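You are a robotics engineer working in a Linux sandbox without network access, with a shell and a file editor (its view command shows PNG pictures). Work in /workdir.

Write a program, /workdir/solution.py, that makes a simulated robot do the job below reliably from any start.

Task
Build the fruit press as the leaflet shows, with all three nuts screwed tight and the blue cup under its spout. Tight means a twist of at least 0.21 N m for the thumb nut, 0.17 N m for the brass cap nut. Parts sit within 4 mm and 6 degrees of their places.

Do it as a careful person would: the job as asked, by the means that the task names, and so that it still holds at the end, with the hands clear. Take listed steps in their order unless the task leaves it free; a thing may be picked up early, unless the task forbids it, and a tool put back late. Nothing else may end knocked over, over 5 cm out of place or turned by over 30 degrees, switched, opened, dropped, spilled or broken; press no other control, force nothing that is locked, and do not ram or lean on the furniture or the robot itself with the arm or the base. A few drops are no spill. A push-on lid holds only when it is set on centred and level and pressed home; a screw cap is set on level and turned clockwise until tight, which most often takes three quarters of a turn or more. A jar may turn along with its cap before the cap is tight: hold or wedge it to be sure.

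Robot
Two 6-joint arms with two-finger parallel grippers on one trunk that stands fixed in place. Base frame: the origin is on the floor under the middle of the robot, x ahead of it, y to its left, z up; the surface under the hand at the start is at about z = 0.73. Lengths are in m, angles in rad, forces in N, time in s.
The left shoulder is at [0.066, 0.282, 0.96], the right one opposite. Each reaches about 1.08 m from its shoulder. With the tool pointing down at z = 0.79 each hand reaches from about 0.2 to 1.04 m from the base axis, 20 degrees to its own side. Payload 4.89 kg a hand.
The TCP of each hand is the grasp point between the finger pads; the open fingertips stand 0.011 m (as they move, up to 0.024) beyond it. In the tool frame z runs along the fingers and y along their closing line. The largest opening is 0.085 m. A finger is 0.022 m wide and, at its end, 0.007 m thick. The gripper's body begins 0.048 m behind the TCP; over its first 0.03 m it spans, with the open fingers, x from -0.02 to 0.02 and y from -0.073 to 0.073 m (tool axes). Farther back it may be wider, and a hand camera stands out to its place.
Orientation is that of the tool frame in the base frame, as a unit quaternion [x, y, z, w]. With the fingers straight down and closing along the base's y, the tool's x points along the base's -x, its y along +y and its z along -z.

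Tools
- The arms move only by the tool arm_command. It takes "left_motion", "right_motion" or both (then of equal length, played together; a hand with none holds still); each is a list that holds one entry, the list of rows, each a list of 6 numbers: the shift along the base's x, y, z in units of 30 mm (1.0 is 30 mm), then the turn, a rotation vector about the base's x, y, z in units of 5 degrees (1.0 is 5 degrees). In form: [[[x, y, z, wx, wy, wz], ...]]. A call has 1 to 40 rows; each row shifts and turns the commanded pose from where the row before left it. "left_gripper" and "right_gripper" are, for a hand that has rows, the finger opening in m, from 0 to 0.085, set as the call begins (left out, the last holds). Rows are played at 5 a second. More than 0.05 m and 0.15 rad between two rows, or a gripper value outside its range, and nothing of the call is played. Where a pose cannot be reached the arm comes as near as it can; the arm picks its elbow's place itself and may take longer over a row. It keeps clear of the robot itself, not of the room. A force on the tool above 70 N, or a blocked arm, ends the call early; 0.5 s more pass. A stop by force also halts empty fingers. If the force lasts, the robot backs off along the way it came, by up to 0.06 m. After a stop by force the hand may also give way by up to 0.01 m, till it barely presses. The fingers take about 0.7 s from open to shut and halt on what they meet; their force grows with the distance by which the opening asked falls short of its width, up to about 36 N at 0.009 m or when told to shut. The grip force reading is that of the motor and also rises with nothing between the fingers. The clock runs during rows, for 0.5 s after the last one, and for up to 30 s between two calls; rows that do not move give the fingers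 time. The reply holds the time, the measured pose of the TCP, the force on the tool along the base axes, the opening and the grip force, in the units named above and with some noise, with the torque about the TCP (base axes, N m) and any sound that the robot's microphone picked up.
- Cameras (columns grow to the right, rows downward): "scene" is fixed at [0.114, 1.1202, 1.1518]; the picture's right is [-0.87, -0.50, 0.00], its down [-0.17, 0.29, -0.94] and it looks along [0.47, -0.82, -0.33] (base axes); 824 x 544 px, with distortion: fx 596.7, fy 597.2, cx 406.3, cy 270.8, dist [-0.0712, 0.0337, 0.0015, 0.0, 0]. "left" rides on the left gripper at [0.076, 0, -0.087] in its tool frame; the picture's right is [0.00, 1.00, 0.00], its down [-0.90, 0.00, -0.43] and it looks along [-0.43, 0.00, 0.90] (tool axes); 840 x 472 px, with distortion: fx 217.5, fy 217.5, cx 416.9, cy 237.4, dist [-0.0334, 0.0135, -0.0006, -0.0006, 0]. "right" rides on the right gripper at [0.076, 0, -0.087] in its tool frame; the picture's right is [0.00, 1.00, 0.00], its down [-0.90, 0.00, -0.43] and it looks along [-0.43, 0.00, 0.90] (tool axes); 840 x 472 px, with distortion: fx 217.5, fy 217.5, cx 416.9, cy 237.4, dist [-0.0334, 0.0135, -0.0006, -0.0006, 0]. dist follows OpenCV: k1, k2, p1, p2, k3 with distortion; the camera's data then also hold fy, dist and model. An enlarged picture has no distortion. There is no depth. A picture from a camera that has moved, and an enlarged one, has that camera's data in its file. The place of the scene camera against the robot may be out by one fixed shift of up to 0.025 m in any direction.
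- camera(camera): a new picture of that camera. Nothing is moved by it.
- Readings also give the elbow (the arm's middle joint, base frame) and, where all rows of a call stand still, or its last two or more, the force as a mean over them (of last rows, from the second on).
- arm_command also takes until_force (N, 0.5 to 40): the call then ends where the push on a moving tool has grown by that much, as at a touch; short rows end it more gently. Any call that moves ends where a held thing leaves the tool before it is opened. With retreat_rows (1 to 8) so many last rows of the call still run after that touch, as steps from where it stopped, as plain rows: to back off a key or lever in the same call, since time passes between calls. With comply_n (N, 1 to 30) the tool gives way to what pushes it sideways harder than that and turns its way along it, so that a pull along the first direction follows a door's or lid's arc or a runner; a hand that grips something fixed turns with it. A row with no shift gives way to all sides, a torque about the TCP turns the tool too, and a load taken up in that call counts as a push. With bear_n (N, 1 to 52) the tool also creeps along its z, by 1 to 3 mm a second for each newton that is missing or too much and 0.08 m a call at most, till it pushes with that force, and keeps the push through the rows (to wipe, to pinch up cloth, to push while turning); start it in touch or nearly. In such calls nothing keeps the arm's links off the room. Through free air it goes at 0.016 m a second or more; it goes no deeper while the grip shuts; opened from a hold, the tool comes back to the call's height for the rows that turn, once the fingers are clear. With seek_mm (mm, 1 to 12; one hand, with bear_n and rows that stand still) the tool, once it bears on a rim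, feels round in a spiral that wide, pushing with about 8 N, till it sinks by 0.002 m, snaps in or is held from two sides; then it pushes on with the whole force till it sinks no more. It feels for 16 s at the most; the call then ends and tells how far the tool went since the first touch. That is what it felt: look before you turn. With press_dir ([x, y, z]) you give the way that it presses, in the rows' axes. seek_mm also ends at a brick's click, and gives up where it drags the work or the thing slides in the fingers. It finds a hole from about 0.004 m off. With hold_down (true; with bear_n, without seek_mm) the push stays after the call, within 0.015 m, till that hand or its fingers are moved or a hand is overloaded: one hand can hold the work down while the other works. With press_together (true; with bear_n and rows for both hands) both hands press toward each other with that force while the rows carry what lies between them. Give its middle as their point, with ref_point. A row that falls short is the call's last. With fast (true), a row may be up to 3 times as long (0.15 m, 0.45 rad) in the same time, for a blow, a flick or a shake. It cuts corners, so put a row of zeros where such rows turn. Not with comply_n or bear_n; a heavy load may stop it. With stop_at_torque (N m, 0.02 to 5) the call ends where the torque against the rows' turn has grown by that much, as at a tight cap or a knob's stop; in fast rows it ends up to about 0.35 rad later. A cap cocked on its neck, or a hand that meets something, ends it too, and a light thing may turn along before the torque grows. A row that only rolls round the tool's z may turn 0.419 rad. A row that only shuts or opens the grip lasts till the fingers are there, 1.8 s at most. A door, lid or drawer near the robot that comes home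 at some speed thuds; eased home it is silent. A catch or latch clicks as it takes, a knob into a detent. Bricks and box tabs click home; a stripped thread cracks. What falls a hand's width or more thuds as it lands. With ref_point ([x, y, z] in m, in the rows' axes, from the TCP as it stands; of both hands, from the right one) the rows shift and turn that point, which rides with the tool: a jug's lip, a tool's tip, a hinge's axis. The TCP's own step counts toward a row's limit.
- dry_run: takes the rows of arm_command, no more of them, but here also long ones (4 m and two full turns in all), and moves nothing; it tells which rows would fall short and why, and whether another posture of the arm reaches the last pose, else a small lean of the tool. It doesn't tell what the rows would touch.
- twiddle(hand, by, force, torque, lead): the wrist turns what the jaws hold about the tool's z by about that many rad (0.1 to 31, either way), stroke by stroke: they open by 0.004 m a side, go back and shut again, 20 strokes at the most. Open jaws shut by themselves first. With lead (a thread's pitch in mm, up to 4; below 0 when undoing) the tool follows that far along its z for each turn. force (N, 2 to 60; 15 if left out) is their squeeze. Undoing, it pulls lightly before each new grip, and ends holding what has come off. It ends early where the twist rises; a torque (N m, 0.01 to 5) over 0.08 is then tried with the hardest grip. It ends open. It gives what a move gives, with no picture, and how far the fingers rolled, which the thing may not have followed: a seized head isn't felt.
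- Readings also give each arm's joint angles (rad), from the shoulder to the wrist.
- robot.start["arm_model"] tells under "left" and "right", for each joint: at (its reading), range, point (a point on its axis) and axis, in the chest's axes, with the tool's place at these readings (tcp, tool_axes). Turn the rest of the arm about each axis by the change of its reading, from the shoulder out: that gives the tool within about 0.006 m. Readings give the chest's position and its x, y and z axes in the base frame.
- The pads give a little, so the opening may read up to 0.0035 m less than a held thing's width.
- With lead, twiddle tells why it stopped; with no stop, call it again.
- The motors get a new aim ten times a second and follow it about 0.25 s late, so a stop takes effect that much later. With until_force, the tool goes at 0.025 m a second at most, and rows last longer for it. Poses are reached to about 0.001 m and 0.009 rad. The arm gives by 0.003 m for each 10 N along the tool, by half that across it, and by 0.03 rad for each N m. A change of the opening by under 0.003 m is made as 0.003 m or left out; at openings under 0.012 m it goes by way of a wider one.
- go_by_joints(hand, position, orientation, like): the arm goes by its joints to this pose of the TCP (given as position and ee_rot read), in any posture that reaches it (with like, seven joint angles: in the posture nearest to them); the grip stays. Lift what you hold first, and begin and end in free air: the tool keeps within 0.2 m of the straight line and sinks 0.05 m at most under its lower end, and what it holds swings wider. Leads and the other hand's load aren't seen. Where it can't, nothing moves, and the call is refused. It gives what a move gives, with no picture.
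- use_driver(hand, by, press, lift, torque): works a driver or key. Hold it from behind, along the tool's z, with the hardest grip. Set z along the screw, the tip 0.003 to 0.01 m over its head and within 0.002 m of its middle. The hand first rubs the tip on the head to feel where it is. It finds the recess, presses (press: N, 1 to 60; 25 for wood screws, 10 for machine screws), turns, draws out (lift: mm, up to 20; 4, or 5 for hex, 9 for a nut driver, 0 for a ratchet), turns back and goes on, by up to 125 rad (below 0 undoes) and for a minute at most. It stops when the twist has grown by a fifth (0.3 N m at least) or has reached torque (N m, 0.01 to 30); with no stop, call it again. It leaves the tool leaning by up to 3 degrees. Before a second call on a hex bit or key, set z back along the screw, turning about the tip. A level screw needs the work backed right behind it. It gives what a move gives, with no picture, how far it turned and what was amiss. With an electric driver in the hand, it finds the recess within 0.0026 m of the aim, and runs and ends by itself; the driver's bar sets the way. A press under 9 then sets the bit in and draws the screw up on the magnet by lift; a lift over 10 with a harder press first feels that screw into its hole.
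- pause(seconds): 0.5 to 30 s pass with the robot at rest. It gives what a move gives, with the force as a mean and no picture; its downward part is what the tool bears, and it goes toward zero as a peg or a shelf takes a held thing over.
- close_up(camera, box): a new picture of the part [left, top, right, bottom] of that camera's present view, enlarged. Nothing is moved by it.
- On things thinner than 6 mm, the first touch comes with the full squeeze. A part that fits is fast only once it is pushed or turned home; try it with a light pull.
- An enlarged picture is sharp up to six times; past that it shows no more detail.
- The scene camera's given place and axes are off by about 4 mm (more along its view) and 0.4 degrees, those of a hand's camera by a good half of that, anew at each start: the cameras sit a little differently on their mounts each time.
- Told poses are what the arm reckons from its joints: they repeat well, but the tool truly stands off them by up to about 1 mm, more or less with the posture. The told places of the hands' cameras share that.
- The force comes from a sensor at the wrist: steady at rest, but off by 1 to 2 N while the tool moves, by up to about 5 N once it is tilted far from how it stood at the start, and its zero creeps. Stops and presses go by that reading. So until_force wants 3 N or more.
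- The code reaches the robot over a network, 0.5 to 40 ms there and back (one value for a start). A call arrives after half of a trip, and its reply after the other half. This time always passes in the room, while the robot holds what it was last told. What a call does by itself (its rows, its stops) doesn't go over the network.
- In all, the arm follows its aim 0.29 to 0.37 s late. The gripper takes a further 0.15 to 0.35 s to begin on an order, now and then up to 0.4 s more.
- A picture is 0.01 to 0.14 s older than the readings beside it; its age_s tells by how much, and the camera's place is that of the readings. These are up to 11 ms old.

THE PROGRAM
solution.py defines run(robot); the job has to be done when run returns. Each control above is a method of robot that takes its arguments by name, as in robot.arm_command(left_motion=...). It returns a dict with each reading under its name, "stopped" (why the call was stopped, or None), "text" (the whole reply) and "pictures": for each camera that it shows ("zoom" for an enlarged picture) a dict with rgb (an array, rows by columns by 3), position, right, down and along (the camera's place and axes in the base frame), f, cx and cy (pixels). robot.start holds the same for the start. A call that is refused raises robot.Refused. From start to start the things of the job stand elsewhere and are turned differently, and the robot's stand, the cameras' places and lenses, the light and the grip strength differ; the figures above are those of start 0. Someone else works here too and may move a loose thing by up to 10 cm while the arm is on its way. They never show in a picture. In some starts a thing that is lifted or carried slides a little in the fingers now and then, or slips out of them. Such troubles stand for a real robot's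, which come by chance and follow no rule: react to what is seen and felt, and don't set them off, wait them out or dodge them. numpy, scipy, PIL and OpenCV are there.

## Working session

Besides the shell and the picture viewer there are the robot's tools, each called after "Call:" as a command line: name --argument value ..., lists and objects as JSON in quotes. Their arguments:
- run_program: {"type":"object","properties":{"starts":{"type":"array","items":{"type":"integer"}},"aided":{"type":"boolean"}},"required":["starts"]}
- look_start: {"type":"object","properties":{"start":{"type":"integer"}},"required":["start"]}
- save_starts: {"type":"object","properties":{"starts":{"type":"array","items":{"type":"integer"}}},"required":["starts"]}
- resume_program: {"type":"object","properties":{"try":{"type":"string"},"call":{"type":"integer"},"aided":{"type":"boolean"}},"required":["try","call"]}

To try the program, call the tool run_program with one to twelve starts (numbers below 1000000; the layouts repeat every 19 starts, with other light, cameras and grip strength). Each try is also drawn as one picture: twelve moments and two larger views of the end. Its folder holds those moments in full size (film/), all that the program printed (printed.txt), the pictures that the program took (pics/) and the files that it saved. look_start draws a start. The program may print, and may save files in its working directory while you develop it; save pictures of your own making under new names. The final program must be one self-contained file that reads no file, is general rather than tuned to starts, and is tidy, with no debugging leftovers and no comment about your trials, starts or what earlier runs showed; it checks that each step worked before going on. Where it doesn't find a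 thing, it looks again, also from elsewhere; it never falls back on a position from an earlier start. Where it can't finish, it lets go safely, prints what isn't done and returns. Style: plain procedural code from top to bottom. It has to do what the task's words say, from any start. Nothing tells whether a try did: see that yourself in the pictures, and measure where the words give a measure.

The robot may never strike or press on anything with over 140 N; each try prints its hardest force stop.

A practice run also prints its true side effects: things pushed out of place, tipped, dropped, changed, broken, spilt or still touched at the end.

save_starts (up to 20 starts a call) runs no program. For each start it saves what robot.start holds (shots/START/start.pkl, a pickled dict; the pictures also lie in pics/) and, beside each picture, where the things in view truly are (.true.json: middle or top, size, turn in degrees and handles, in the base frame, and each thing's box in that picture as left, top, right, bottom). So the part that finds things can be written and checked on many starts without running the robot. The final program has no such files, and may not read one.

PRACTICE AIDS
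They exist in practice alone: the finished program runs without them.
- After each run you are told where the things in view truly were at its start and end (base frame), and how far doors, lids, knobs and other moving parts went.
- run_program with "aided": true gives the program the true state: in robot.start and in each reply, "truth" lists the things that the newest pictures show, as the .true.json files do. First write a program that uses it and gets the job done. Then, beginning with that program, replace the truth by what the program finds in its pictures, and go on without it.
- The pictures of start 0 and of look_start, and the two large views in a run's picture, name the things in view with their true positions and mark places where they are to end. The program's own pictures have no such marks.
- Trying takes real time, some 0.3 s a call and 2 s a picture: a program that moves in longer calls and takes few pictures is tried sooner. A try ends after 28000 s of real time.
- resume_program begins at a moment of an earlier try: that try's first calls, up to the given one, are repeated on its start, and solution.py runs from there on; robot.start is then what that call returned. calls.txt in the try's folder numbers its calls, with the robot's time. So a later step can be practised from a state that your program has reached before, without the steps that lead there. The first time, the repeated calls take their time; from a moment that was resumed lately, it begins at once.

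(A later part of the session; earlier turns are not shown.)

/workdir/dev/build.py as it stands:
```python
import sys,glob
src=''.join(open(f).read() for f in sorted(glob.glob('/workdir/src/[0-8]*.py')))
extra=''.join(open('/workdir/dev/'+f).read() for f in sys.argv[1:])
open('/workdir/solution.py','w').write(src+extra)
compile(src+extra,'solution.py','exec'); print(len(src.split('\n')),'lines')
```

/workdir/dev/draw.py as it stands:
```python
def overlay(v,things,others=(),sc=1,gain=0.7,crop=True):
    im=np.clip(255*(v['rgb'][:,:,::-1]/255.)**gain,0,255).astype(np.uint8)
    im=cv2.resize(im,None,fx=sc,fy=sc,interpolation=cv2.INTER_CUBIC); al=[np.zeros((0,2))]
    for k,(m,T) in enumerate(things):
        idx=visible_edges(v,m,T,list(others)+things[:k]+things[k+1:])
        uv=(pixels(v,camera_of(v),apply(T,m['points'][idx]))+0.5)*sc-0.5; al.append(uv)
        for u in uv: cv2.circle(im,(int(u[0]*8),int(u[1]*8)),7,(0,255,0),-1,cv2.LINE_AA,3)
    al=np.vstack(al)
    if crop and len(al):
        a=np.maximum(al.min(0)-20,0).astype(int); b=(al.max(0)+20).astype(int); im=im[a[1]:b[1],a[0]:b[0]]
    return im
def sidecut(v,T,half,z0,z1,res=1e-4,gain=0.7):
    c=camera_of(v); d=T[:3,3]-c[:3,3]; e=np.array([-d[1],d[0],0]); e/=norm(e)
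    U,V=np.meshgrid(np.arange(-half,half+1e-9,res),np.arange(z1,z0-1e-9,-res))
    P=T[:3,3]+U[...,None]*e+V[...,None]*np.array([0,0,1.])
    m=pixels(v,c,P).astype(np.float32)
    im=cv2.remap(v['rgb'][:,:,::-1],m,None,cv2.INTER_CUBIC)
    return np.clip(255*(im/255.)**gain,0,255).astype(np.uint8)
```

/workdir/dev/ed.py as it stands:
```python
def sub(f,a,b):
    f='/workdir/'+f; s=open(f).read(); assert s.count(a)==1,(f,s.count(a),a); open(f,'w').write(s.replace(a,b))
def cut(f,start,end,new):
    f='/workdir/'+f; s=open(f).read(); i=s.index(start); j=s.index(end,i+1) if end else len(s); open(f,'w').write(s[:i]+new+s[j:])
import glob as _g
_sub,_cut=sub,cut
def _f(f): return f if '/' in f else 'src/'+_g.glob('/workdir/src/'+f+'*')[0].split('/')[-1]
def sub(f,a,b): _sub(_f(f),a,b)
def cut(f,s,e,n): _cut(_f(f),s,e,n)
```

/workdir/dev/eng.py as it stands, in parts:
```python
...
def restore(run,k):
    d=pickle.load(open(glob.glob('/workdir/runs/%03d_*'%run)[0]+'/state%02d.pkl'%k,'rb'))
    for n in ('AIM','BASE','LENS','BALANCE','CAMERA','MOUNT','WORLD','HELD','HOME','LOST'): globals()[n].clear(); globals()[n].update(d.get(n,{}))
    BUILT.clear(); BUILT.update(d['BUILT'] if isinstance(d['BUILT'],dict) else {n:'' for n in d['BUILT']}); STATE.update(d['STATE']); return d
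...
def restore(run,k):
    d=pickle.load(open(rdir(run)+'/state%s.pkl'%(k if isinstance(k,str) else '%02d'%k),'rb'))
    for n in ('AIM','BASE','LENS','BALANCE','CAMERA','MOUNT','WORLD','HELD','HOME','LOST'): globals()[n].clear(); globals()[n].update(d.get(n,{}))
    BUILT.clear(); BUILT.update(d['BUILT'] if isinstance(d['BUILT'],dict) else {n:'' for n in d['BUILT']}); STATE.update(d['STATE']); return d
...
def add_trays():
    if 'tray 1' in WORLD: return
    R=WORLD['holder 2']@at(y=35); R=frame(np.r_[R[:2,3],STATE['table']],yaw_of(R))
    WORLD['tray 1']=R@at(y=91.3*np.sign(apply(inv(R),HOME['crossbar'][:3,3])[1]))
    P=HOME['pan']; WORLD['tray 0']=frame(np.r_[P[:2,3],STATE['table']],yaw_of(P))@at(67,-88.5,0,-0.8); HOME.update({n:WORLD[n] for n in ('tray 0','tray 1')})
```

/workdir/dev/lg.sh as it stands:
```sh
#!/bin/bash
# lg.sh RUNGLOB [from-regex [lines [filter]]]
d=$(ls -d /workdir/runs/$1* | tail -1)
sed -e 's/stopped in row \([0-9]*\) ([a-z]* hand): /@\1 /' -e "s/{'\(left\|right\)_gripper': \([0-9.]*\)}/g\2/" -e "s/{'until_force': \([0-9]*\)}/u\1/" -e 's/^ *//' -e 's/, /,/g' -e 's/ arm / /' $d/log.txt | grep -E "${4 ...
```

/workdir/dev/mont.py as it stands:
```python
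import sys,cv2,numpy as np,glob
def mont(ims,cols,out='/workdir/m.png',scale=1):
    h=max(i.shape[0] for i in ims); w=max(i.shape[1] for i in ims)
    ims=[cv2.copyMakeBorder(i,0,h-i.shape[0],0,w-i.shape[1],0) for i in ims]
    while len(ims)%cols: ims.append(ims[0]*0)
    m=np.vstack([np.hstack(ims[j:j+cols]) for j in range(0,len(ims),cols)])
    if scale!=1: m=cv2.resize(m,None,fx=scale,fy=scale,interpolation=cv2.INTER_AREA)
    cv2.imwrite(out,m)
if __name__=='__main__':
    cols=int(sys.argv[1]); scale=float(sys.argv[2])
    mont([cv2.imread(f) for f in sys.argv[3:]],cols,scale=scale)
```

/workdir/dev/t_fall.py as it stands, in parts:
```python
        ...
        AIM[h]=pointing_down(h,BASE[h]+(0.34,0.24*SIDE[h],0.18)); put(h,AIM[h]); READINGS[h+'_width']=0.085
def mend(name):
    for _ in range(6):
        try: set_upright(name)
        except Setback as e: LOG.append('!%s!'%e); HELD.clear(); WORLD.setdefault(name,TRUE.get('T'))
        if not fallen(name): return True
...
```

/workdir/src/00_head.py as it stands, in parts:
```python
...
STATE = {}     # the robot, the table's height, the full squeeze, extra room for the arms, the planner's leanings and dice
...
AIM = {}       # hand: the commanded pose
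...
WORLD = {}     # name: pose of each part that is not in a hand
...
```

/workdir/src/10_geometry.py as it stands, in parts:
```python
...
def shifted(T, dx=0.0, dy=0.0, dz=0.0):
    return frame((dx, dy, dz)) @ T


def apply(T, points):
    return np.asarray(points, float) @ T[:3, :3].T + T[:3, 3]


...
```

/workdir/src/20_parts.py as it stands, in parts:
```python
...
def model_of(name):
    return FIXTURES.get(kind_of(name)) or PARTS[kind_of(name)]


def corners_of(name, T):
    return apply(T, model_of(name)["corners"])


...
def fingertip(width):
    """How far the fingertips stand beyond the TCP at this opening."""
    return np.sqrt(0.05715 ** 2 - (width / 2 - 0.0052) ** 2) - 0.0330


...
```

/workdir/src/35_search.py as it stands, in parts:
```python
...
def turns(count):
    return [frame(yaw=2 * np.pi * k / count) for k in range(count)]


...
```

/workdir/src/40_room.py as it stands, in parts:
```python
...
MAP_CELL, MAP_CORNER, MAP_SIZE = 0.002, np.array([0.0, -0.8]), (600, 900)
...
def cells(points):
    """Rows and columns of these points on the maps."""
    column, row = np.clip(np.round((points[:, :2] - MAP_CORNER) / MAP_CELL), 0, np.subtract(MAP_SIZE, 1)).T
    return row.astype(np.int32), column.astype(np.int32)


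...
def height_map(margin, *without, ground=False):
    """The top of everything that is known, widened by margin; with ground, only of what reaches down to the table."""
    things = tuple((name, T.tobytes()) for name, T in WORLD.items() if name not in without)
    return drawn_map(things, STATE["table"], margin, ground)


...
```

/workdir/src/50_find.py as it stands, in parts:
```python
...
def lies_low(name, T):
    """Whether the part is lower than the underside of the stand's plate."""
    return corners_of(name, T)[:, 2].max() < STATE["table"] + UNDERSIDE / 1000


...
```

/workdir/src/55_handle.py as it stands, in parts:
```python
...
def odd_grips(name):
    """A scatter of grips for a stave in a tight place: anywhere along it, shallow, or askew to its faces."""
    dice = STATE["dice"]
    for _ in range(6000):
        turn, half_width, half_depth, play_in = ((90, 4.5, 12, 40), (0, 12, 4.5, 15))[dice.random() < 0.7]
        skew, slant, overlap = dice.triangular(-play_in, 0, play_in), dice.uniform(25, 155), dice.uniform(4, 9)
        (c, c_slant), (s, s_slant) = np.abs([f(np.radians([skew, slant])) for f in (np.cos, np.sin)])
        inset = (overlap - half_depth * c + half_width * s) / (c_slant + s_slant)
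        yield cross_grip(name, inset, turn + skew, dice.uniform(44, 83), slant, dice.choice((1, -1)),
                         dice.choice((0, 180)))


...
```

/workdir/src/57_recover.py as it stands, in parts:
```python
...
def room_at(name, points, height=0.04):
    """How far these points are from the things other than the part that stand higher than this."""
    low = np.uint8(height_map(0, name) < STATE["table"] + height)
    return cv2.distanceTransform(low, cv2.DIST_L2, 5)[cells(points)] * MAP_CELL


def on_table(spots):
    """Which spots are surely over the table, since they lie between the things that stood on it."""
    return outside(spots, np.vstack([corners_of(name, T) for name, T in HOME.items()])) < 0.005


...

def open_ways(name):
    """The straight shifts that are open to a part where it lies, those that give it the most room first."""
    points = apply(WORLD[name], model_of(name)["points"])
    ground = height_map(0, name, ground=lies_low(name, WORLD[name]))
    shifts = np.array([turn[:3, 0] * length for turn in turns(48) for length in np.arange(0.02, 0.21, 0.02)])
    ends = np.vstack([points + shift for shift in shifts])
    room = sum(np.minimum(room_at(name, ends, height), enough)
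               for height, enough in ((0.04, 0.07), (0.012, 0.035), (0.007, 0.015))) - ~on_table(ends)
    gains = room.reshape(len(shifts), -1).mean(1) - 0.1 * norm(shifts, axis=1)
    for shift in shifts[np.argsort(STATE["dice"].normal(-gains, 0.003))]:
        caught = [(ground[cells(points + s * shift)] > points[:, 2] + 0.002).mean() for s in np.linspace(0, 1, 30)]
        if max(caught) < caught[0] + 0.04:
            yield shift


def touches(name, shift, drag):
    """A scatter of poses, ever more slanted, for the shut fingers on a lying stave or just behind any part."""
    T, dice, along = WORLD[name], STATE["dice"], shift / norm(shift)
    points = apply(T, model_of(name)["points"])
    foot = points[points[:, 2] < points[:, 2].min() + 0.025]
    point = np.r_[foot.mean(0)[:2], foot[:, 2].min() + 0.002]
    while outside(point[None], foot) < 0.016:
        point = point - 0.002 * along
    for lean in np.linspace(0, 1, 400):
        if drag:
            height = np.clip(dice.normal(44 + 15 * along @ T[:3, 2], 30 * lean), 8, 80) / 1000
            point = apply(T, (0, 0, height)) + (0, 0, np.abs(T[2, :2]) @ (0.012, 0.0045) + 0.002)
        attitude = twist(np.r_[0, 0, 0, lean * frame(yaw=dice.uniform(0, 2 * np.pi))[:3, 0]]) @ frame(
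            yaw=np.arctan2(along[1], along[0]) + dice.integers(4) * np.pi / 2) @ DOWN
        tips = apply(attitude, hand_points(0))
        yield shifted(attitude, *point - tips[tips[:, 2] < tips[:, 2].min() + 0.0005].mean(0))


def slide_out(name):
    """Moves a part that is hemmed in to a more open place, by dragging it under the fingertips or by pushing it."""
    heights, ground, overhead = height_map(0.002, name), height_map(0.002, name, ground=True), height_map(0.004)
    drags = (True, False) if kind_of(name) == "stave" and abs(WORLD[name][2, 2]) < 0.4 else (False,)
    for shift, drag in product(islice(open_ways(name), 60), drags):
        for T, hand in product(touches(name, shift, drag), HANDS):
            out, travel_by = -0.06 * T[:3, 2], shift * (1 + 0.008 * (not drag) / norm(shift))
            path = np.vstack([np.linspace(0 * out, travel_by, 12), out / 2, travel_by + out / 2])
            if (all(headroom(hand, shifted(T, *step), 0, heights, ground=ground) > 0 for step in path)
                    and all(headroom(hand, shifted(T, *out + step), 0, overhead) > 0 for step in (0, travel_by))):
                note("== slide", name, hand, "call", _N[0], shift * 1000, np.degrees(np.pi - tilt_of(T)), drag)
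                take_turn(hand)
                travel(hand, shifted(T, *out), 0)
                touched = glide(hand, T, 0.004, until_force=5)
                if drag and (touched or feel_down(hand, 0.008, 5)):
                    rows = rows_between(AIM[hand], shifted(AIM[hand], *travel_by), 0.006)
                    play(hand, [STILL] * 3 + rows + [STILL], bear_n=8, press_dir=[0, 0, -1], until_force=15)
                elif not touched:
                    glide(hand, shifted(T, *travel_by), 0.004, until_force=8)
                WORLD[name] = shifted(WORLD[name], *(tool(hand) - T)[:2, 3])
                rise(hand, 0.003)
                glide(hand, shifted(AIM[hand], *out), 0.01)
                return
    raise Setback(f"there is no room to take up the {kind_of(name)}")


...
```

```bash
cd /workdir/dev; cat /tmp/id5_0.txt; cat > t_map.py <<'E'
import sys; args=sys.argv[1:]
from eng import *
from mont import mont
ims=[]
for a in args:
    run,st,name=a.split('/'); restore(run,st); add_trays()
    c=corners_of(name,WORLD[name]).mean(0); H=height_map(0,name)-STATE['table']
    im=cv2.applyColorMap(np.uint8(np.clip(np.sqrt(np.maximum(H,0)/0.12),0,1)*255),cv2.COLORMAP_VIRIDIS)
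    r,q=cells(c[None]); k=4; im=cv2.resize(im,None,fx=k,fy=k,interpolation=0)
    P=(corners_of(name,WORLD[name])[:,:2]-MAP_CORNER)/MAP_CELL*k+k/2; cv2.polylines(im,[cv2.convexHull(np.int32(P))],True,(0,0,255),1)
    ims.append(np.ascontiguousarray(im[k*r[0]-280:k*r[0]+280,k*q[0]-280:k*q[0]+280][::-1])); print(a,WORLD[name].round(3))
mont(ims,len(ims))
E
python t_map.py "053_start82/S420/stave 7" "053_start86/S393/stave 9" "053_start91/S342/stave 2"
```

```text
0 stave 5 48s  | 0.81 [ 41 -24  13] t92 | 0.80 [ 41 -24  13] t88   OLD | 0.82 [ 41 -24  13] t92
2 thumb nut 0 21s  | 0.58 [40 -7 18] t177 | 0.56 [41 -8  9] t11   OLD | 0.61 [40 -7 18] t177
4 stave 2 33s  | 0.91 [ 14 122   5] t89 | 0.91 [ 14 122   5] t91   OLD | 0.85 [ 6 65 12] t89
6 cap nut 8s  | 0.59 [-2 -1 16] t91 | 0.59 [ 5 -2 18] t102   OLD | 0.59 [ 6 -2 16] t104
8 thumb nut 0 18s  | 0.58 [ 2 -1 13] t10 | 0.45 [-4  0 23] t87   OLD | 0.58 [ 3 -1 13] t10
10 cup 4s 
12 stave 9 45s  | 0.78 [29  7  4] t89 | 0.78 [29  7  4] t91   OLD | 0.78 [29  7  4] t91
14 stave 5 34s  | 0.47 [-2 -8  7] t90 | 0.46 [ -2 -10   8] t90   OLD | 0.47 [-2 -6  7] t90
16 stave 2 41s  | 0.89 [ 58 150   4] t89 | 0.89 [ 58 150   4] t91   OLD | 0.76 [ 28 -58   9] t91
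18 pan 30s  | 0.53 [ 6 -2 23] t6 | 0.00 [ 4 -1 15] t12   OLD | 0.53 [ 6 -2 23] t6
20 cap nut 17s  | 0.56 [-49 -16   9] t7 | 0.49 [-47 -10  12] t104   OLD | 0.56 [-49 -15   9] t6
053_start82/S420/stave 7 [[ 0.814 -0.028 -0.58   0.535]
 [-0.58   0.016 -0.815 -0.05 ]
 [ 0.032  0.999 -0.003  0.739]
 [ 0.     0.     0.     1.   ]]
053_start86/S393/stave 9 [[ 0.533  0.774  0.341  0.437]
 [ 0.195  0.28  -0.94  -0.033]
 [-0.823  0.567 -0.002  0.747]
 [ 0.     0.     0.     1.   ]]
053_start91/S342/stave 2 [[-0.058 -0.004 -0.998  0.554]
 [-0.998 -0.019  0.058  0.104]
 [-0.019  1.    -0.003  0.735]
 [ 0.     0.     0.     1.   ]]
```

View /workdir/m.png

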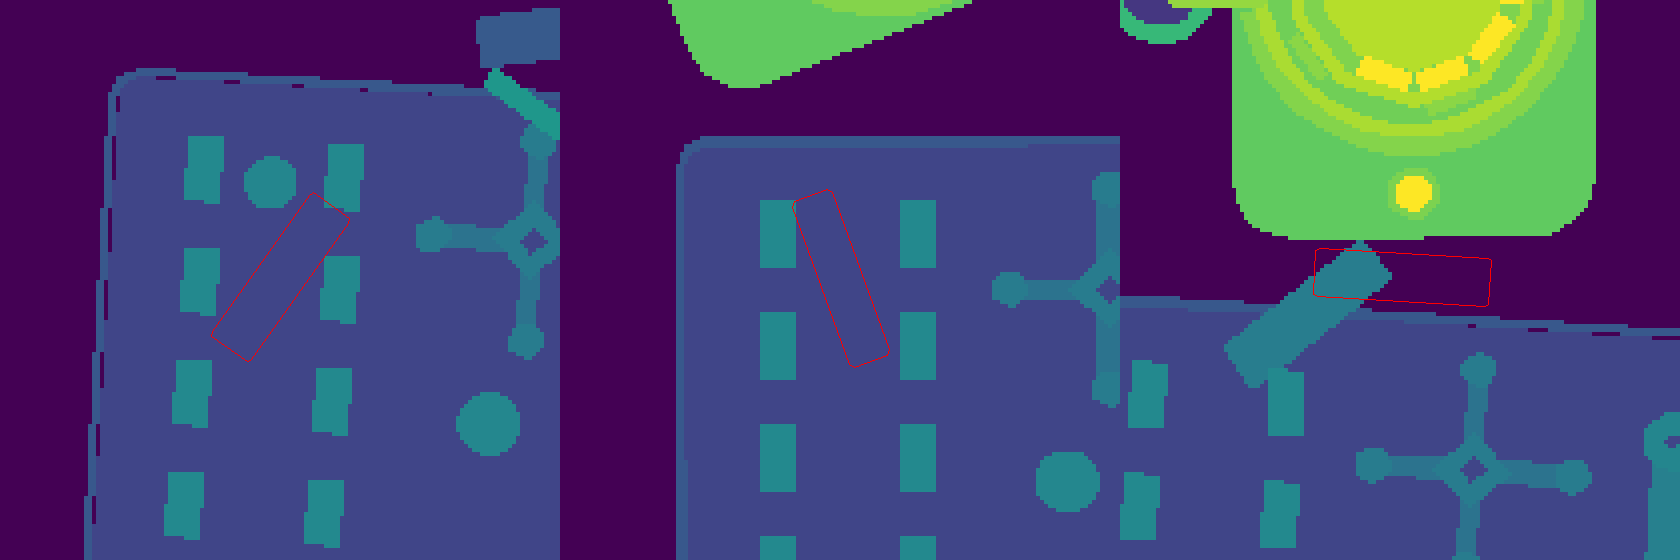

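```bash
cd /workdir/dev; echo '{"first":11,"last":12,"from":"053_start91","state":"S342"}' > cfg.json; python build.py hooks.py x_steps.py; ./lg.sh '053_start91' 'STEP 11' 30 | cut -c1-200 | tail -30
```

```text
1964 lines
STEP 11 after call 339 real 2364
#340 754s l n=12  [0.5079,0.0886,1.01] F [1.0,-0.5,-0.6] w 0.022 0.0 
#341 756s l n=2 g0.085 [0.5079,0.0886,1.01] F [1.0,-0.4,-0.6] w 0.0852 0.0 
SETBACK there is no room to take up the fallen stave call 342
#343 759s l n=5  [0.5079,0.0886,1.01] F [0.9,-0.4,-0.6] w 0.0852 0.1 
SETBACK there is no room to take up the fallen stave call 344
#345 762s l n=5  [0.5079,0.0886,1.01] F [0.8,-0.6,-0.7] w 0.0852 0.0 
SETBACK there is no room to take up the fallen stave call 346
#347 764s l n=5  [0.507,0.088,1.0096] F [0.6,-0.7,-0.1] w 0.0852 0.0 
SETBACK there is no room to take up the fallen stave call 348
#349 767s l n=5  [0.507,0.088,1.0096] F [0.6,-0.3,-0.1] w 0.0852 0.1 
SETBACK there is no room to take up the fallen stave call 350
#351 770s l n=5  [0.507,0.088,1.0096] F [0.5,-0.6,-0.1] w 0.0852 0.0 
SETBACK there is no room to take up the fallen stave call 352
#353 772s l n=5  [0.5071,0.0891,1.0099] F [0.6,0.0,0.0] w 0.0852 0.0 
SETBACK there is no room to take up the fallen stave call 354
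#355 775s l n=5  [0.5071,0.0891,1.0099] F [0.6,0.1,0.1] w 0.0852 0.1 
SETBACK there is no room to take up the fallen stave call 356
GIVEUP 11 stave
#357 780s l n=21  [0.3999,0.6599,1.1405] F [0.6,-0.9,-0.4] w 0.0852 0.0 
```

Call:
resume_program --try "053_start91" --call 342 --aided true

```text
start 91: the program ran to its end; ended at 1347 s after 190 calls; force stops 0; side effects: none; picture: runs/056_start91/film.png
truly, at the start (base frame, m): fruit press stand middle [0.514, 0.254, 0.846], turned -90.0 degrees; tasting cup middle [0.356, 0.478, 0.762], turned -88.0 degrees; juice pan middle [0.546, 0.668, 0.746], turned -88.0 degrees; basket floor middle [0.376, 0.682, 0.745], turned -88.0 degrees; wooden stave middle [0.382, 0.048, 0.779], turned -94.0 degrees; wooden stave middle [0.378, -0.008, 0.779], turned -94.0 degrees; wooden stave middle [0.375, -0.064, 0.779], turned -94.0 degrees; wooden stave middle [0.371, -0.119, 0.779], turned -94.0 degrees; wooden stave middle [0.368, -0.175, 0.779], turned -94.0 degrees; wooden stave middle [0.452, 0.044, 0.779], turned -94.0 degrees; wooden stave middle [0.448, -0.012, 0.779], turned -94.0 degrees; wooden stave middle [0.445, -0.068, 0.779], turned -94.0 degrees; wooden stave middle [0.441, -0.124, 0.779], turned -94.0 degrees; wooden stave middle [0.437, -0.18, 0.779], turned -94.0 degrees; basket hoop middle [0.455, 0.509, 0.745], turned -88.0 degrees; press plunger middle [0.597, 0.507, 0.78], turned -88.0 degrees
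truly, at the end (base frame, m): fruit press stand middle [0.514, 0.254, 0.846], turned -90.0 degrees; tasting cup middle [0.389, 0.253, 0.757], turned -132.0 degrees; juice pan middle [0.494, 0.254, 0.811], turned -90.0 degrees; basket floor middle [0.516, 0.254, 0.814], turned 126.0 degrees; wooden stave middle [0.566, 0.254, 0.853], turned -90.0 degrees; wooden stave middle [0.556, 0.225, 0.853], turned 54.0 degrees; wooden stave middle [0.531, 0.207, 0.853], turned 18.0 degrees; wooden stave middle [0.476, 0.225, 0.853], turned 127.0 degrees; wooden stave middle [0.501, 0.207, 0.853], turned -18.0 degrees; wooden stave middle [0.555, 0.284, 0.853], turned -54.0 degrees; wooden stave middle [0.531, 0.301, 0.853], turned -18.0 degrees; wooden stave middle [0.466, 0.253, 0.853], turned -90.0 degrees; wooden stave middle [0.501, 0.301, 0.853], turned -161.0 degrees; wooden stave middle [0.476, 0.283, 0.853], turned 54.0 degrees; basket hoop middle [0.455, 0.509, 0.745], turned -88.0 degrees; press plunger middle [0.597, 0.507, 0.78], turned -88.0 degrees
Setback: the fingers did not close well on the stave.
Setback: the fingers did not close well on the stave.
Setback: the fingers did not close well on the stave.
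Setback: the fingers did not close well on the stave.
```

```bash
cd /workdir/dev; cat /tmp/id5_0.txt | tail -22; grep -vE "^\s*#" /workdir/runs/056_start91/log.txt | cut -c1-170 | head -90
```

```text
16 stave 2 41s  | 0.89 [ 58 150   4] t89 | 0.89 [ 58 150   4] t91   OLD | 0.76 [ 28 -58   9] t91
18 pan 30s  | 0.53 [ 6 -2 23] t6 | 0.00 [ 4 -1 15] t12   OLD | 0.53 [ 6 -2 23] t6
20 cap nut 17s  | 0.56 [-49 -16   9] t7 | 0.49 [-47 -10  12] t104   OLD | 0.56 [-49 -15   9] t6
22 stave 9 55s  | 0.74 [-18 -72  15] t90 | 0.74 [-18 -72  15] t90   OLD | 0.71 [-24 -72  16] t89
24 stave 5 48s  | 0.85 [14 60 82] t83 | 0.85 [14 60 82] t97   OLD | 0.86 [14 60 82] t97
26 handwheel 13s  | 0.68 [-3 17 86] t11 | 0.34 [-4 14 94] t13   OLD | 0.69 [-3 17 86] t11
28 handwheel 14s  | 0.61 [-47 -63  17] t4 | 0.11 [-63  53  72] t42   OLD | 0.61 [-47 -63  17] t4
30 cup 13s  | 0.72 [-33  36  30] t87 | 0.55 [-41  43  34] t94   OLD | 0.72 [-33  36  30] t87
32 stave 9 33s  | 0.75 [ -42 -164    9] t90 | 0.68 [ -42 -164    9] t90   OLD | 0.79 [ -42 -164    9] t90
34 floor 10s  | 0.53 [-12 -38  32] t14   OLD | 0.53 [-12 -38  32] t14
36 crossbar 56s  | 0.65 [ 37 -51  26] t83 | 0.53 [  6 -48  21] t101   OLD | 0.59 [ 37 -51  26] t83
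38 thumb nut 1 18s  | 0.68 [-68  98  84] t89 | 0.46 [-63 101  87] t93   OLD | 0.69 [-68  98  84] t88
40 plunger 21s  | 0.61 [ -5 -13 126] t0 | 0.28 [-25 -29 122] t32   OLD | 0.61 [ -5 -13 126] t0
42 stave 5 46s  | 0.86 [76 35 13] t85 | 0.86 [76 35 13] t95   OLD | 0.88 [  4 -59  17] t90
44 floor 10s  | 0.55 [-2 -1 27] t11   OLD | 0.55 [-2 -1 27] t12
46 stave 9 47s  | 0.88 [-19 -35  14] t86 | 0.88 [-19 -35  14] t94   OLD | 0.88 [-19 -35  14] t86
48 stave 5 45s  | 0.84 [  0 -58  14] t82 | 0.84 [  0 -58  14] t98   OLD | 0.82 [  0 -58  14] t83
50 thumb nut 0 14s  | 0.61 [ 27 -20   6] t10 | 0.59 [ 25 -20  16] t178   OLD | 0.59 [ 25 -20  16] t177
52 hoop 14s  | 0.19 [ 8 92 62] t137 | 0.13 [ 7 90 48] t37   OLD | 0.18 [ 9 81 74] t143
54 thumb nut 1 15s  | 0.61 [-4  7 13] t6 | 0.51 [ 3  7 22] t101   OLD | 0.57 [-4  7 13] t4
56 floor 10s  | 0.46 [ 10 -18  19] t2   OLD | 0.46 [ 10 -18  19] t3
58 stave 0 37s  | 0.79 [-7 28 17] t90 | 0.79 [-7 28 17] t90   OLD | 0.82 [-7 28 17] t90

STEP 11 after call 342 real 433
== move stave 6 left call 342 [85.78 90.   22.89 17.14] [0.34 0.2  0.73]
  measured stave 6 [-0.0 -0.0 0.8 | 0.5 0.4 0.1] 0.78 z 10.32
  at grip [0.3 -0.4 -0.2 | -0.3 -0.2 -0.4]
SETBACK the fingers did not close well on the stave call 352
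== move stave 6 left call 352 [94.21 90.   35.19 30.83] [0.34 0.2  0.73]
  measured stave 6 [-8.8 9.7 -2.6 | -4.8 1.0 3.6] 0.76 z 14.15
  at grip [0.2 -0.2 -0.1 | 0.4 0.2 -0.1]
SETBACK the fingers did not close well on the stave call 361
== move stave 6 left call 361 [90.28 90.   60.37 60.12] [0.38 0.64 0.74]
  measured stave 6 [-0.1 -0.2 -0.1 | -1.4 -0.9 0.2] 0.76 z 14.01
  at grip [-0.2 -0.1 0.3 | 0.4 0.1 0.1]
SETBACK the fingers did not close well on the stave call 370
== move stave 6 left call 370 [89.96 90.   50.19 50.16] [0.38 0.64 0.74]
  measured stave 6 [0.3 0.1 -0.1 | 0.5 0.2 -0.0] 0.79 z 13.81
  at grip [-0.1 0.2 -0.5 | 0.2 0.0 0.2]
SETBACK the fingers did not close well on the stave call 379
== move stave 6 left call 379 [90.23 90.   37.19 36.94] [0.34 0.2  0.73]
  measured stave 6 [-5.4 6.2 -1.0 | -0.2 -0.3 0.4] 0.81 z 13.17
  at grip [0.4 -0.1 -0.1 | -0.3 -0.0 -0.4]
  hold [0.5 -0.3 0.8 | 0.1 -0.0 -0.0] 0.52 0.5 0.55
  down [-0.4 -0.0 0.1 | -0.1 -0.1 -0.3]
  identified stave 6 0.91 t90 0.91 t90
  found again stave 6 [337.72 204.46 734.5 ] 90.06
== move stave 6 left call 408 [90.06  0.   45.08 45.  ] [0.38 0.6  0.73]
  measured stave 6 [0.2 -0.1 0.2 | 0.2 1.4 0.0] 0.78 z 4.81
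  at grip [-0.0 0.2 -0.1 | -0.1 -0.0 -0.4]
  hold [-0.2 -0.2 -0.5 | 0.0 0.0 -0.0] 0.8 0.8 0.8
  down [-0.2 0.1 -0.2 | -0.2 0.2 0.1]
  identified stave 6 0.85 t0 0.36 t0 0.14 t31
  found again stave 6 [380.07 599.73 735.01] 0.3
== stave 6 left call 438 rolls -0.36 -0.8
  measured stave 6 [-0.4 -0.2 0.6 | 0.1 0.1 -0.1] 0.86 z 5.68
  levelled [-0.6 0.0 0.5 | 0.3 0.1 -0.0] 0.83
  at grip [-0.3 0.1 0.0 | -0.5 0.1 0.1]
  hold [-0.3 -0.1 -0.1 | 0.1 0.1 -0.0] 0.85 0.85 0.85
  support floor [0.5 -0.5 0.0 | 0.0 0.0 0.0] 0.6
  down [-0.6 0.4 0.6 | -0.0 0.3 -0.1]
  measured stave 6 [-0.9 -0.4 0.2 | 0.1 -0.0 -0.0] 0.81 z 79.21
  levelled [-0.9 -0.5 0.2 | 0.0 0.0 -0.0] 0.81
  misfit stave 6 0.26
STEP 12 after call 459 real 852
== slide stave 2 right call 459 [-138.8    18.27    0.  ] 29.15 True
  identified stave 2 0.86 t90 0.86 t90
  found again stave 2 [338.14 129.99 734.57] 90.0
== move stave 2 left call 481 [90.  0. 45. 45.] [0.38 0.6  0.73]
  measured stave 2 [0.1 -0.0 -0.3 | 0.3 -0.1 0.0] 0.87 z 4.42
  at grip [0.2 -0.3 0.0 | 0.0 0.1 0.1]
  hold [0.0 -0.7 0.1 | 0.1 -0.1 -0.0] 0.76 0.76 0.76
  down [0.0 0.1 -0.1 | -0.5 0.0 0.2]
  identified stave 2 0.86 t0
  found again stave 2 [379.7  599.59 735.  ] 0.5
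== stave 2 left call 511 rolls -1.4 -1.49
  measured stave 2 [-0.2 0.5 0.8 | 0.0 -0.0 -0.1] 0.89 z 5.89
  levelled [0.0 1.1 0.9 | 0.4 -0.3 0.2] 0.79
  at grip [0.1 -0.2 0.4 | -0.2 0.3 -0.2]
  hold [0.5 1.6 -3.8 | 1.2 0.0 0.0] 0.74 0.83 0.84
  support floor [0.3 0.1 0.0 | 0.0 0.0 0.0] 0.62
  down [0.0 -0.0 0.7 | 0.6 0.1 -0.0]
  measured stave 2 [-1.4 -1.6 1.0 | -0.4 0.2 0.1] 0.81 z 79.97
  levelled [-1.0 -1.1 0.9 | 0.0 0.0 0.2] 0.81
  misfit stave 2 0.43
STEP 13 after call 532 real 1226
```

```bash
cd /workdir/dev; sed -n '/STEP 11/,/hold/p' /workdir/runs/056_start91/log.txt | grep -E "g0.0 |move|measured" | cut -c1-170; sed -n '/== slide/,/identified/p' /workdir/runs/056_start91/log.txt | cut -c1-200 | head -12; ls /workdir/runs/056_start91/ov | head -12 | tr '\n' ' '
```

```text
== move stave 6 left call 342 [85.78 90.   22.89 17.14] [0.34 0.2  0.73]
  measured stave 6 [-0.0 -0.0 0.8 | 0.5 0.4 0.1] 0.78 z 10.32
== move stave 6 left call 352 [94.21 90.   35.19 30.83] [0.34 0.2  0.73]
  measured stave 6 [-8.8 9.7 -2.6 | -4.8 1.0 3.6] 0.76 z 14.15
== move stave 6 left call 361 [90.28 90.   60.37 60.12] [0.38 0.64 0.74]
  measured stave 6 [-0.1 -0.2 -0.1 | -1.4 -0.9 0.2] 0.76 z 14.01
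== move stave 6 left call 370 [89.96 90.   50.19 50.16] [0.38 0.64 0.74]
  measured stave 6 [0.3 0.1 -0.1 | 0.5 0.2 -0.0] 0.79 z 13.81
== move stave 6 left call 379 [90.23 90.   37.19 36.94] [0.34 0.2  0.73]
  measured stave 6 [-5.4 6.2 -1.0 | -0.2 -0.3 0.4] 0.81 z 13.17
== slide stave 2 right call 459 [-138.8    18.27    0.  ] 29.15 True
    #460 1102s arm l n=20  [0.3998, 0.6601, 1.1393] F [1.7, -0.4, -0.3] w 0.022 0.1 
    #461 1104s arm r n=2 {'right_gripper': 0.0} [0.4005, -0.6595, 1.1403] F [0.8, -0.4, 0.6] w 0.0 24.1 
    #462 1110s arm r n=26  [0.4776, 0.0734, 0.8175] F [1.6, -0.1, -0.2] w 0.0 24.2 
    #463 1114s arm r n=17 {'until_force': 5} [0.4803, 0.1019, 0.7649] F [2.0, -0.1, 0.0] w 0.0 24.4 
    #464 1116s arm r n=7 {'until_force': 5} [0.4801, 0.1019, 0.7619] F [1.7, 0.3, -0.2] w 0.0 24.7 stopped in row 5 (right hand): TOUCH
    #465 1123s arm r n=28 {'bear_n': 8, 'press_dir': [0, 0, -1], 'until_force': 15} [0.3427, 0.1216, 0.7618] F [4.6, -0.2, 6.0] w 0.0 24.3 
    #466 1124s arm r n=2  [0.3418, 0.1207, 0.7618] F [1.9, 0.3, 0.1] w 0.0 24.3 
    #467 1126s arm r n=7  [0.3373, 0.0922, 0.8131] F [1.8, 0.2, -0.6] w 0.0 24.5 
    #468 1132s arm r n=26  [0.3991, -0.6602, 1.1391] F [0.8, -0.1, 0.4] w 0.0 24.4 
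    #469 1137s arm l n=20  [0.4169, 0.1258, 1.0292] F [0.4, -0.5, 1.3] w 0.022 0.1 
    #470 1139s arm l n=2 {'left_gripper': 0.085} [0.4169, 0.1258, 1.0292] F [0.1, -0.5, 1.3] w 0.0852 0.0 
0347_mstave6_0.jpg 0347_mstave6_1.jpg 0356_mstave6_0.jpg 0356_mstave6_1.jpg 0365_mstave6_0.jpg 0365_mstave6_1.jpg 0374_mstave6_0.jpg 0374_mstave6_1.jpg 0383_mstave6_0.jpg 0383_mstave6_1.jpg 0390_holdstave6_0.jpg 0402_widestave6_0.jpg 
```

```bash
cd /workdir/dev; sed -n '/STEP 11/,/hold/p' /workdir/runs/056_start91/log.txt | grep -B1 -A1 -E "at grip" | grep -vE "^--" | cut -c1-170; python mont.py 3 0.66 /workdir/runs/056_start91/ov/{0347_mstave6_1,0356_mstave6_1,0365_mstave6_1,0374_mstave6_1,0383_mstave6_1,0390_holdstave6_0}.jpg
```

```text
    #349 770s arm l n=9 {'until_force': 4} [0.473, 0.0856, 0.7721] F [0.4, -0.9, 0.5] w 0.032 0.1 
  at grip [0.3 -0.4 -0.2 | -0.3 -0.2 -0.4]
    #350 771s arm l n=2 {'left_gripper': 0.0} [0.473, 0.0856, 0.7723] F [-0.2, -0.9, 1.3] w 0.0 23.1 
    #358 791s arm l n=9 {'until_force': 4} [0.4517, 0.0919, 0.7746] F [0.6, -0.6, 1.9] w 0.0328 0.0 
  at grip [0.2 -0.2 -0.1 | 0.4 0.2 -0.1]
    #359 792s arm l n=2 {'left_gripper': 0.0} [0.4517, 0.0919, 0.7746] F [0.7, -0.6, 1.7] w 0.0 26.9 
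    #367 807s arm l n=9 {'until_force': 4} [0.4381, 0.0813, 0.7703] F [0.6, 1.5, 1.6] w 0.0308 0.0 
  at grip [-0.2 -0.1 0.3 | 0.4 0.1 0.1]
    #368 809s arm l n=2 {'left_gripper': 0.0} [0.4381, 0.0813, 0.7704] F [0.5, 1.5, 1.7] w 0.0 26.3 
    #376 824s arm l n=9 {'until_force': 4} [0.4575, 0.0846, 0.7715] F [0.4, -0.4, 1.3] w 0.0308 0.1 
  at grip [-0.1 0.2 -0.5 | 0.2 0.0 0.2]
    #377 825s arm l n=2 {'left_gripper': 0.0} [0.4575, 0.0846, 0.7715] F [0.5, -0.2, 1.2] w 0.0 26.8 
    #385 845s arm l n=9 {'until_force': 4} [0.4436, 0.094, 0.7714] F [1.0, 0.7, 1.5] w 0.0328 0.0 
  at grip [0.4 -0.1 -0.1 | -0.3 -0.0 -0.4]
    #386 847s arm l n=2 {'left_gripper': 0.0} [0.4436, 0.094, 0.7714] F [1.1, 0.7, 1.3] w 0.024 32.7 
```

View /workdir/m.png

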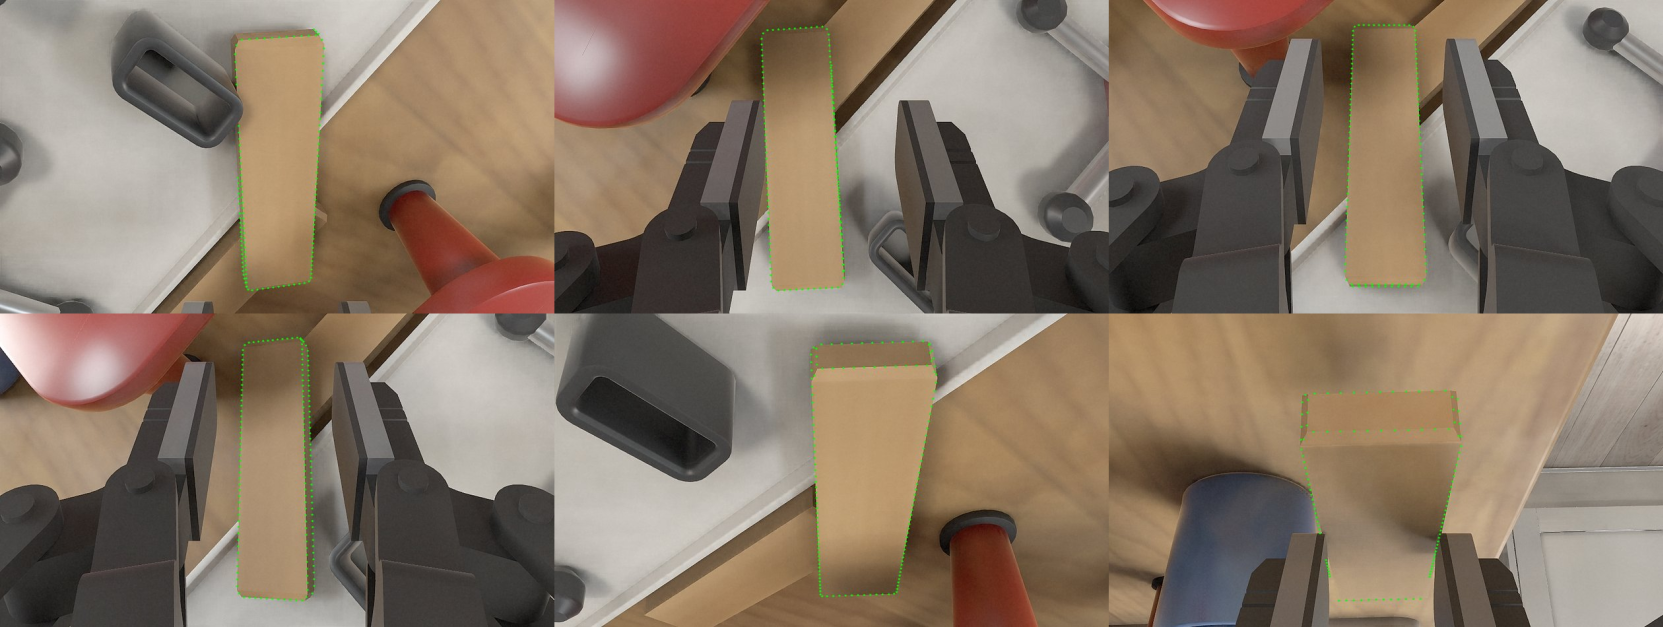

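```bash
cd /workdir/dev; cat > t_ov.py <<'E'
from eng import *
for st in ('S352','S361','S370','S379'):
    restore('056_start91',st); T=WORLD['stave 6']; print(st,'table',round(STATE['table'],4),T[:3,3].round(4),T[:3,2].round(2))
    A=AIM['left']; G=shifted(A,*-0.044*(lambda u:u/norm(u))(np.array([0,0,1])-A[2,1]*A[:3,1]))
    print('  tool',G[:3,3].round(4),'z',G[:3,2].round(2),'y',G[:3,1].round(2))
    pad=np.array([(x,y,fingertip(0.024)) for x in (-.011,.011) for y in (-.012,.012)])
    print((apply(inv(T)@G,pad)*1000).round(1).tolist())
E
python t_ov.py
```

```text
S352 table 0.7299 [0.4279 0.0611 0.7402] [0.78 0.62 0.07]
  tool [0.4727 0.0861 0.7726] z [ 0.04  0.39 -0.92] y [-0.61  0.74  0.29]
[[-13.4, 6.2, 68.6], [10.1, 11.2, 68.6], [-12.4, 1.7, 47.1], [11.1, 6.7, 47.1]]
S361 table 0.7299 [0.4877 0.1255 0.744 ] [-0.74 -0.67 -0.  ]
  tool [0.4515 0.0922 0.7748] z [ 0.38  0.35 -0.86] y [ 0.67 -0.74 -0.01]
[[-12.2, 4.7, 46.4], [11.8, 5.2, 46.4], [-12.4, 16.0, 27.5], [11.6, 16.4, 27.5]]
S370 table 0.7299 [0.4876 0.1253 0.7439] [-0.74 -0.68 -0.  ]
  tool [0.4382 0.0812 0.7701] z [ 0.65  0.57 -0.5 ] y [ 0.68 -0.74  0.04]
[[-12.1, 4.5, 51.1], [11.9, 5.3, 51.1], [-12.8, 23.6, 40.1], [11.2, 24.4, 40.1]]
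S379 table 0.7299 [0.4231 0.0659 0.7437] [0.74 0.68 0.  ]
  tool [0.4577 0.0848 0.7721] z [ 0.4   0.66 -0.64] y [ 0.64 -0.7  -0.33]
[[9.8, 9.3, 48.4], [-13.0, 1.6, 48.4], [4.6, 24.6, 63.3], [-18.1, 17.0, 63.3]]
```

```bash
cd /workdir/dev; python - <<'E'
from ed import *
sub('55_handle','((90, 4.5, 12, 40), (0, 12, 4.5, 15))','((0, 4.5, 12, 40), (90, 12, 4.5, 15))')
E
(timeout 560 python t_fall.py stave 0 30 > /tmp/f0.txt 2>&1 &) ; timeout 550 python t_fall.py saved 053_start86/S393 053_start88/S352 053_start91/S342 053_start82/S420 053_start92/S412 2>&1 | cut -c1-260; cat /tmp/f0.txt | cut -c1-220
```

```text
OK  053_start86/S393 stave 9:  l[90 90 40 34] l[90  0 35 55] 9s
OK  053_start88/S352 stave 9:  drag[-100.    0.]/0 l[90 90 11  0] l[90  0 45 45] 14s
OK  053_start91/S342 stave 2:  drag[119.  16.]/27 l[90 90  1  0] l[90  0 45 45] 23s
OK  053_start91/S342 stave 6:  l[86 90 38 33] l[90  0 45 45] 4s
BAD 053_start82/S420 stave 4:  drag[-17.  10.]/0 drag[100.   0.]/0 drag[-59.   8.]/0 drag[-20.   3.]/0 drag[20. -3.]/0 drag[20.  0.]/0 64s
BAD 053_start82/S420 stave 7: !there is no room to take up the stave!!there is no room to take up the stave!!there is no room to take up the stave!!there is no room to take up the stave!!there is no room to take up the stave!!there is no room to take up the st
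OK  053_start82/S420 stave 6:  drag[ 79. -10.]/0 l[90 90 25 25] l[90  0 45 45] 16s
OK  053_start82/S420 stave 2:  r[93  0 38 55] 1s
OK  053_start92/S412 stave 0:  l[ 0  0 35 35] 1s
OK  0 56 t90 h9 table u0.4:  l[90  0 45 45] 1s
OK  1 44 t90 h24 table u0.0:  l[90  0 45 45] 1s
OK  2 56 t90 h9 table u0.7:  drag[-40. -69.]/53 l[90  0 45 45] 18s
OK  3 51 t90 h24 table u0.0:  l[90  0 35 55] 1s
OK  4 49 t90 h24 tray u0.0:  l[90  0 55 35] 1s
OK  5 49 t90 h9 table u0.5:  drag[-40. -69.]/26 l[90 90 25 25] l[90  0 45 45] 13s
OK  6 44 t90 h9 table u0.5:  drag[111. -46.]/35 l[90 90 25 25] l[90  0 35 55] 13s
OK  7 47 t90 h9 table u0.2:  l[90  0 45 45] 1s
OK  8 49 t90 h9 table u0.5:  l[90 90 45 45] l[90  0 45 45] 12s
OK  9 44 t90 h24 table u0.5:  l[90 90 62 62] l[90  0 35 55] 11s
OK  10 51 t90 h9 table u0.5:  l[90  0 45 45] 1s
OK  11 38 t90 h9 tray u0.0:  l[90  0 35 55] 1s
OK  12 47 t90 h9 table u0.0:  drag[-60.   0.]/1 l[90 90 20 20] l[90  0 45 45] 22s
OK  13 56 t90 h9 table u0.6:  drag[-135.  -36.]/44 l[90  0 35 55] 13s
OK  14 38 t90 h9 table u0.5:  drag[135. -36.]/34 l[90 90 35 35] l[90  0 45 45] 14s
OK  15 49 t90 h9 table u0.7:  drag[  5. -19.]/57 drag[19. -5.]/24 drag[-19.  -5.]/34 drag[116.  31.]/37 l[90 90 25 25] l[90  0 45 45] 63s
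OK  16 45 t90 h9 table u0.5:  drag[-111.  -46.]/34 l[90  0 45 45] 15s
```

```bash
cd /workdir/dev; python - <<'E'
from ed import *
cut('57_recover','def open_ways','def touches','''def open_ways(name):
    """Straight shifts of a part where it lies; those come first that give it room without catching on anything."""
    points = apply(WORLD[name], model_of(name)["points"])
    ground = height_map(0, name, ground=lies_low(name, WORLD[name]))
    shifts = np.array([turn[:3, 0] * np.arange(41)[:, None] * 0.005 for turn in turns(48)])
    ends = (shifts[:, :, None] + points).reshape(-1, 3)
    room = sum(np.minimum(room_at(name, ends, height), enough)
               for height, enough in ((0.04, 0.07), (0.012, 0.035), (0.007, 0.015))) - ~on_table(ends)
    room, caught = (v.reshape(48, 41, -1).mean(2) for v in (room, ground[cells(ends)] > ends[:, 2] + 0.002))
    costs = 0.1 * norm(shifts, axis=2) + 0.25 * np.maximum(caught - caught[:, :1], 0).cumsum(1) - room
    return shifts[:, 4::4].reshape(-1, 3)[np.argsort(STATE["dice"].normal(costs[:, 4::4].ravel(), 0.003))]


''')
sub('57_recover','product(islice(open_ways(name), 60), drags)','product(open_ways(name)[:60], drags)')
E
timeout 550 python t_fall.py saved 053_start88/S352 053_start91/S342 053_start82/S420  2>&1 | cut -c1-260; cat /tmp/f0.txt | tail -n +18 | cut -c1-220
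```

```text
OK  053_start88/S352 stave 9:  drag[-18.  -8.]/0 l[90 90 11  0] l[90  0 35 55] 17s
OK  053_start91/S342 stave 2:  drag[119. -16.]/22 r[90 90  5  6] l[90  0 35 55] 32s
OK  053_start91/S342 stave 6:  l[94 90 25 20] l[90  0 45 45] 5s
BAD 053_start82/S420 stave 4:  drag[ 5. 19.]/0 drag[20.  0.]/0 drag[20. -3.]/0 drag[-20.   3.]/0 drag[-20.   0.]/0 drag[20.  0.]/0 66s
BAD 053_start82/S420 stave 7:  drag[-14. -14.]/2 drag[20.  3.]/2 drag[-17.  10.]/2 drag[ 17. -10.]/2 drag[-20.   3.]/0 drag[20.  3.]/2 77s
OK  053_start82/S420 stave 6:  drag[80.  0.]/0 l[90 90  1  0] l[90  0 45 45] 17s
OK  053_start82/S420 stave 2:  r[93  0 38 55] 1s
OK  17 49 t90 h9 tray u0.0:  l[90 90  7  7] l[90  0 45 45] 16s
OK  18 56 t90 h9 tray u0.0:  r[90  0 45 45] 1s
OK  19 47 t90 h9 table u0.7:  drag[-87. -50.]/42 l[90 90 55 55] l[90  0 45 45] 16s
OK  20 56 t90 h9 table u0.0:  l[90  0 55 35] 1s
OK  21 42 t90 h9 table u0.0:  l[90 90  0  0] l[90  0 45 45] 2s
OK  22 51 t90 h9 table u0.4:  l[90  0 35 55] 1s
BAD 23 36 t90 h9 table u0.7:  drag[40. -5.]/56 drag[-40.   0.]/31 drag[20.  0.]/34 drag[-20.   0.]/27 drag[-20.   3.]/40 drag[20. -3.]/41 115s
```

```bash
cd /workdir/dev; cat >> t_fall.py <<'E'
    if not ok or os.environ.get('M'):
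        c=T[:3,3]; H=height_map(0,name)-STATE['table']; Gd=height_map(0,name,ground=True)-STATE['table']; H=np.where(H>Gd+0.01,0.5*Gd+0.035,H)
        im=cv2.applyColorMap(np.uint8(np.clip(np.sqrt(np.maximum(H,0)/0.12),0,1)*255),cv2.COLORMAP_VIRIDIS); r,q=cells(c[None]); k=3; im=cv2.resize(im,None,fx=k,fy=k,interpolation=0)
        for W,col in ((T,(0,0,255)),(WORLD[name],(255,255,255))): cv2.polylines(im,[cv2.convexHull(np.int32((corners_of(name,W)[:,:2]-MAP_CORNER)/MAP_CELL*k+k/2))],True,col,1)
        cv2.imwrite('/tmp/bad%d.png'%seed,im[k*r[0]-240:k*r[0]+240,k*q[0]-240:k*q[0]+240][::-1])
E
(timeout 570 python t_fall.py stave 23 20 > /tmp/f0.txt 2>&1 &) ; timeout 570 python t_fall.py stave 50 30 > /tmp/f1.txt 2>&1; cat /tmp/f0.txt /tmp/f1.txt | cut -c1-200; ls /tmp/bad*.png
```

```text
BAD 23 36 t90 h9 table u0.7:  drag[40. -5.]/46 drag[-40.   0.]/42 drag[40.  0.]/53 drag[-19.   5.]/45 drag[20. -3.]/54 drag[-20.   0.]/46 147s
OK  50 51 t90 h9 table u0.0:  l[90  0 45 45] 2s
OK  51 43 t90 h9 tray u0.0:  drag[ 3. 20.]/0 drag[  5. -19.]/0 l[90 90  1  1] l[90  0 45 45] 70s
OK  52 47 t90 h9 table u0.4:  l[90  0 45 45] 2s
OK  53 51 t90 h9 table u0.4:  drag[-21. -77.]/43 l[90  0 45 45] 22s
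OK  54 42 t90 h9 table u0.8:  drag[ -8. -18.]/56 drag[-80.   0.]/31 l[90 90 38 38] l[90  0 45 45] 65s
OK  55 51 t90 h9 tray u0.0:  r[90  0 45 45] 1s
OK  56 43 t90 h9 table u0.0:  l[90  0 35 55] 1s
OK  57 36 t90 h9 table u0.4:  drag[-59.  -8.]/40 drag[-12.  16.]/0 l[90  0 45 45] 25s
OK  58 45 t90 h9 table u0.3:  drag[-69. -40.]/39 r[90  0 55 35] 13s
OK  59 51 t90 h9 table u0.0:  r[90 90  0  0] l[90 90  0  0] l[90  0 55 35] 5s
/tmp/bad23.png
```

```bash
cd /workdir/dev; sed -i 's/^def mend(name):/import faulthandler\ndef mend(name):\n    if os.environ.get("FH"): faulthandler.dump_traceback_later(100,exit=True)/' t_fall.py; (FH=1 python t_fall.py stave 24 1 2>&1 | grep -v site-pack | head -12 > /tmp/a.txt & FH=1 python t_fall.py stave 60 1 2>&1 | grep -v site-pack | head -12; wait); cat /tmp/a.txt
```

```text
Timeout (0:01:40)!
Thread 0x00007f8dadec3780 (most recent call first):
  File "/workdir/src/40_room.py", line 13 in cells
  File "/workdir/src/40_room.py", line 96 in headroom
  File "/workdir/src/57_recover.py", line 122 in <genexpr>
  File "/workdir/src/57_recover.py", line 122 in slide_out
  File "/workdir/src/57_recover.py", line 165 in set_upright
  File "/workdir/dev/t_fall.py", line 38 in mend
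  File "/workdir/dev/t_fall.py", line 62 in <module>
Timeout (0:01:40)!
Thread 0x00007ff1a3f4d780 (most recent call first):
  File "/workdir/src/10_geometry.py", line ??? in outside
  <invalid frame>
```

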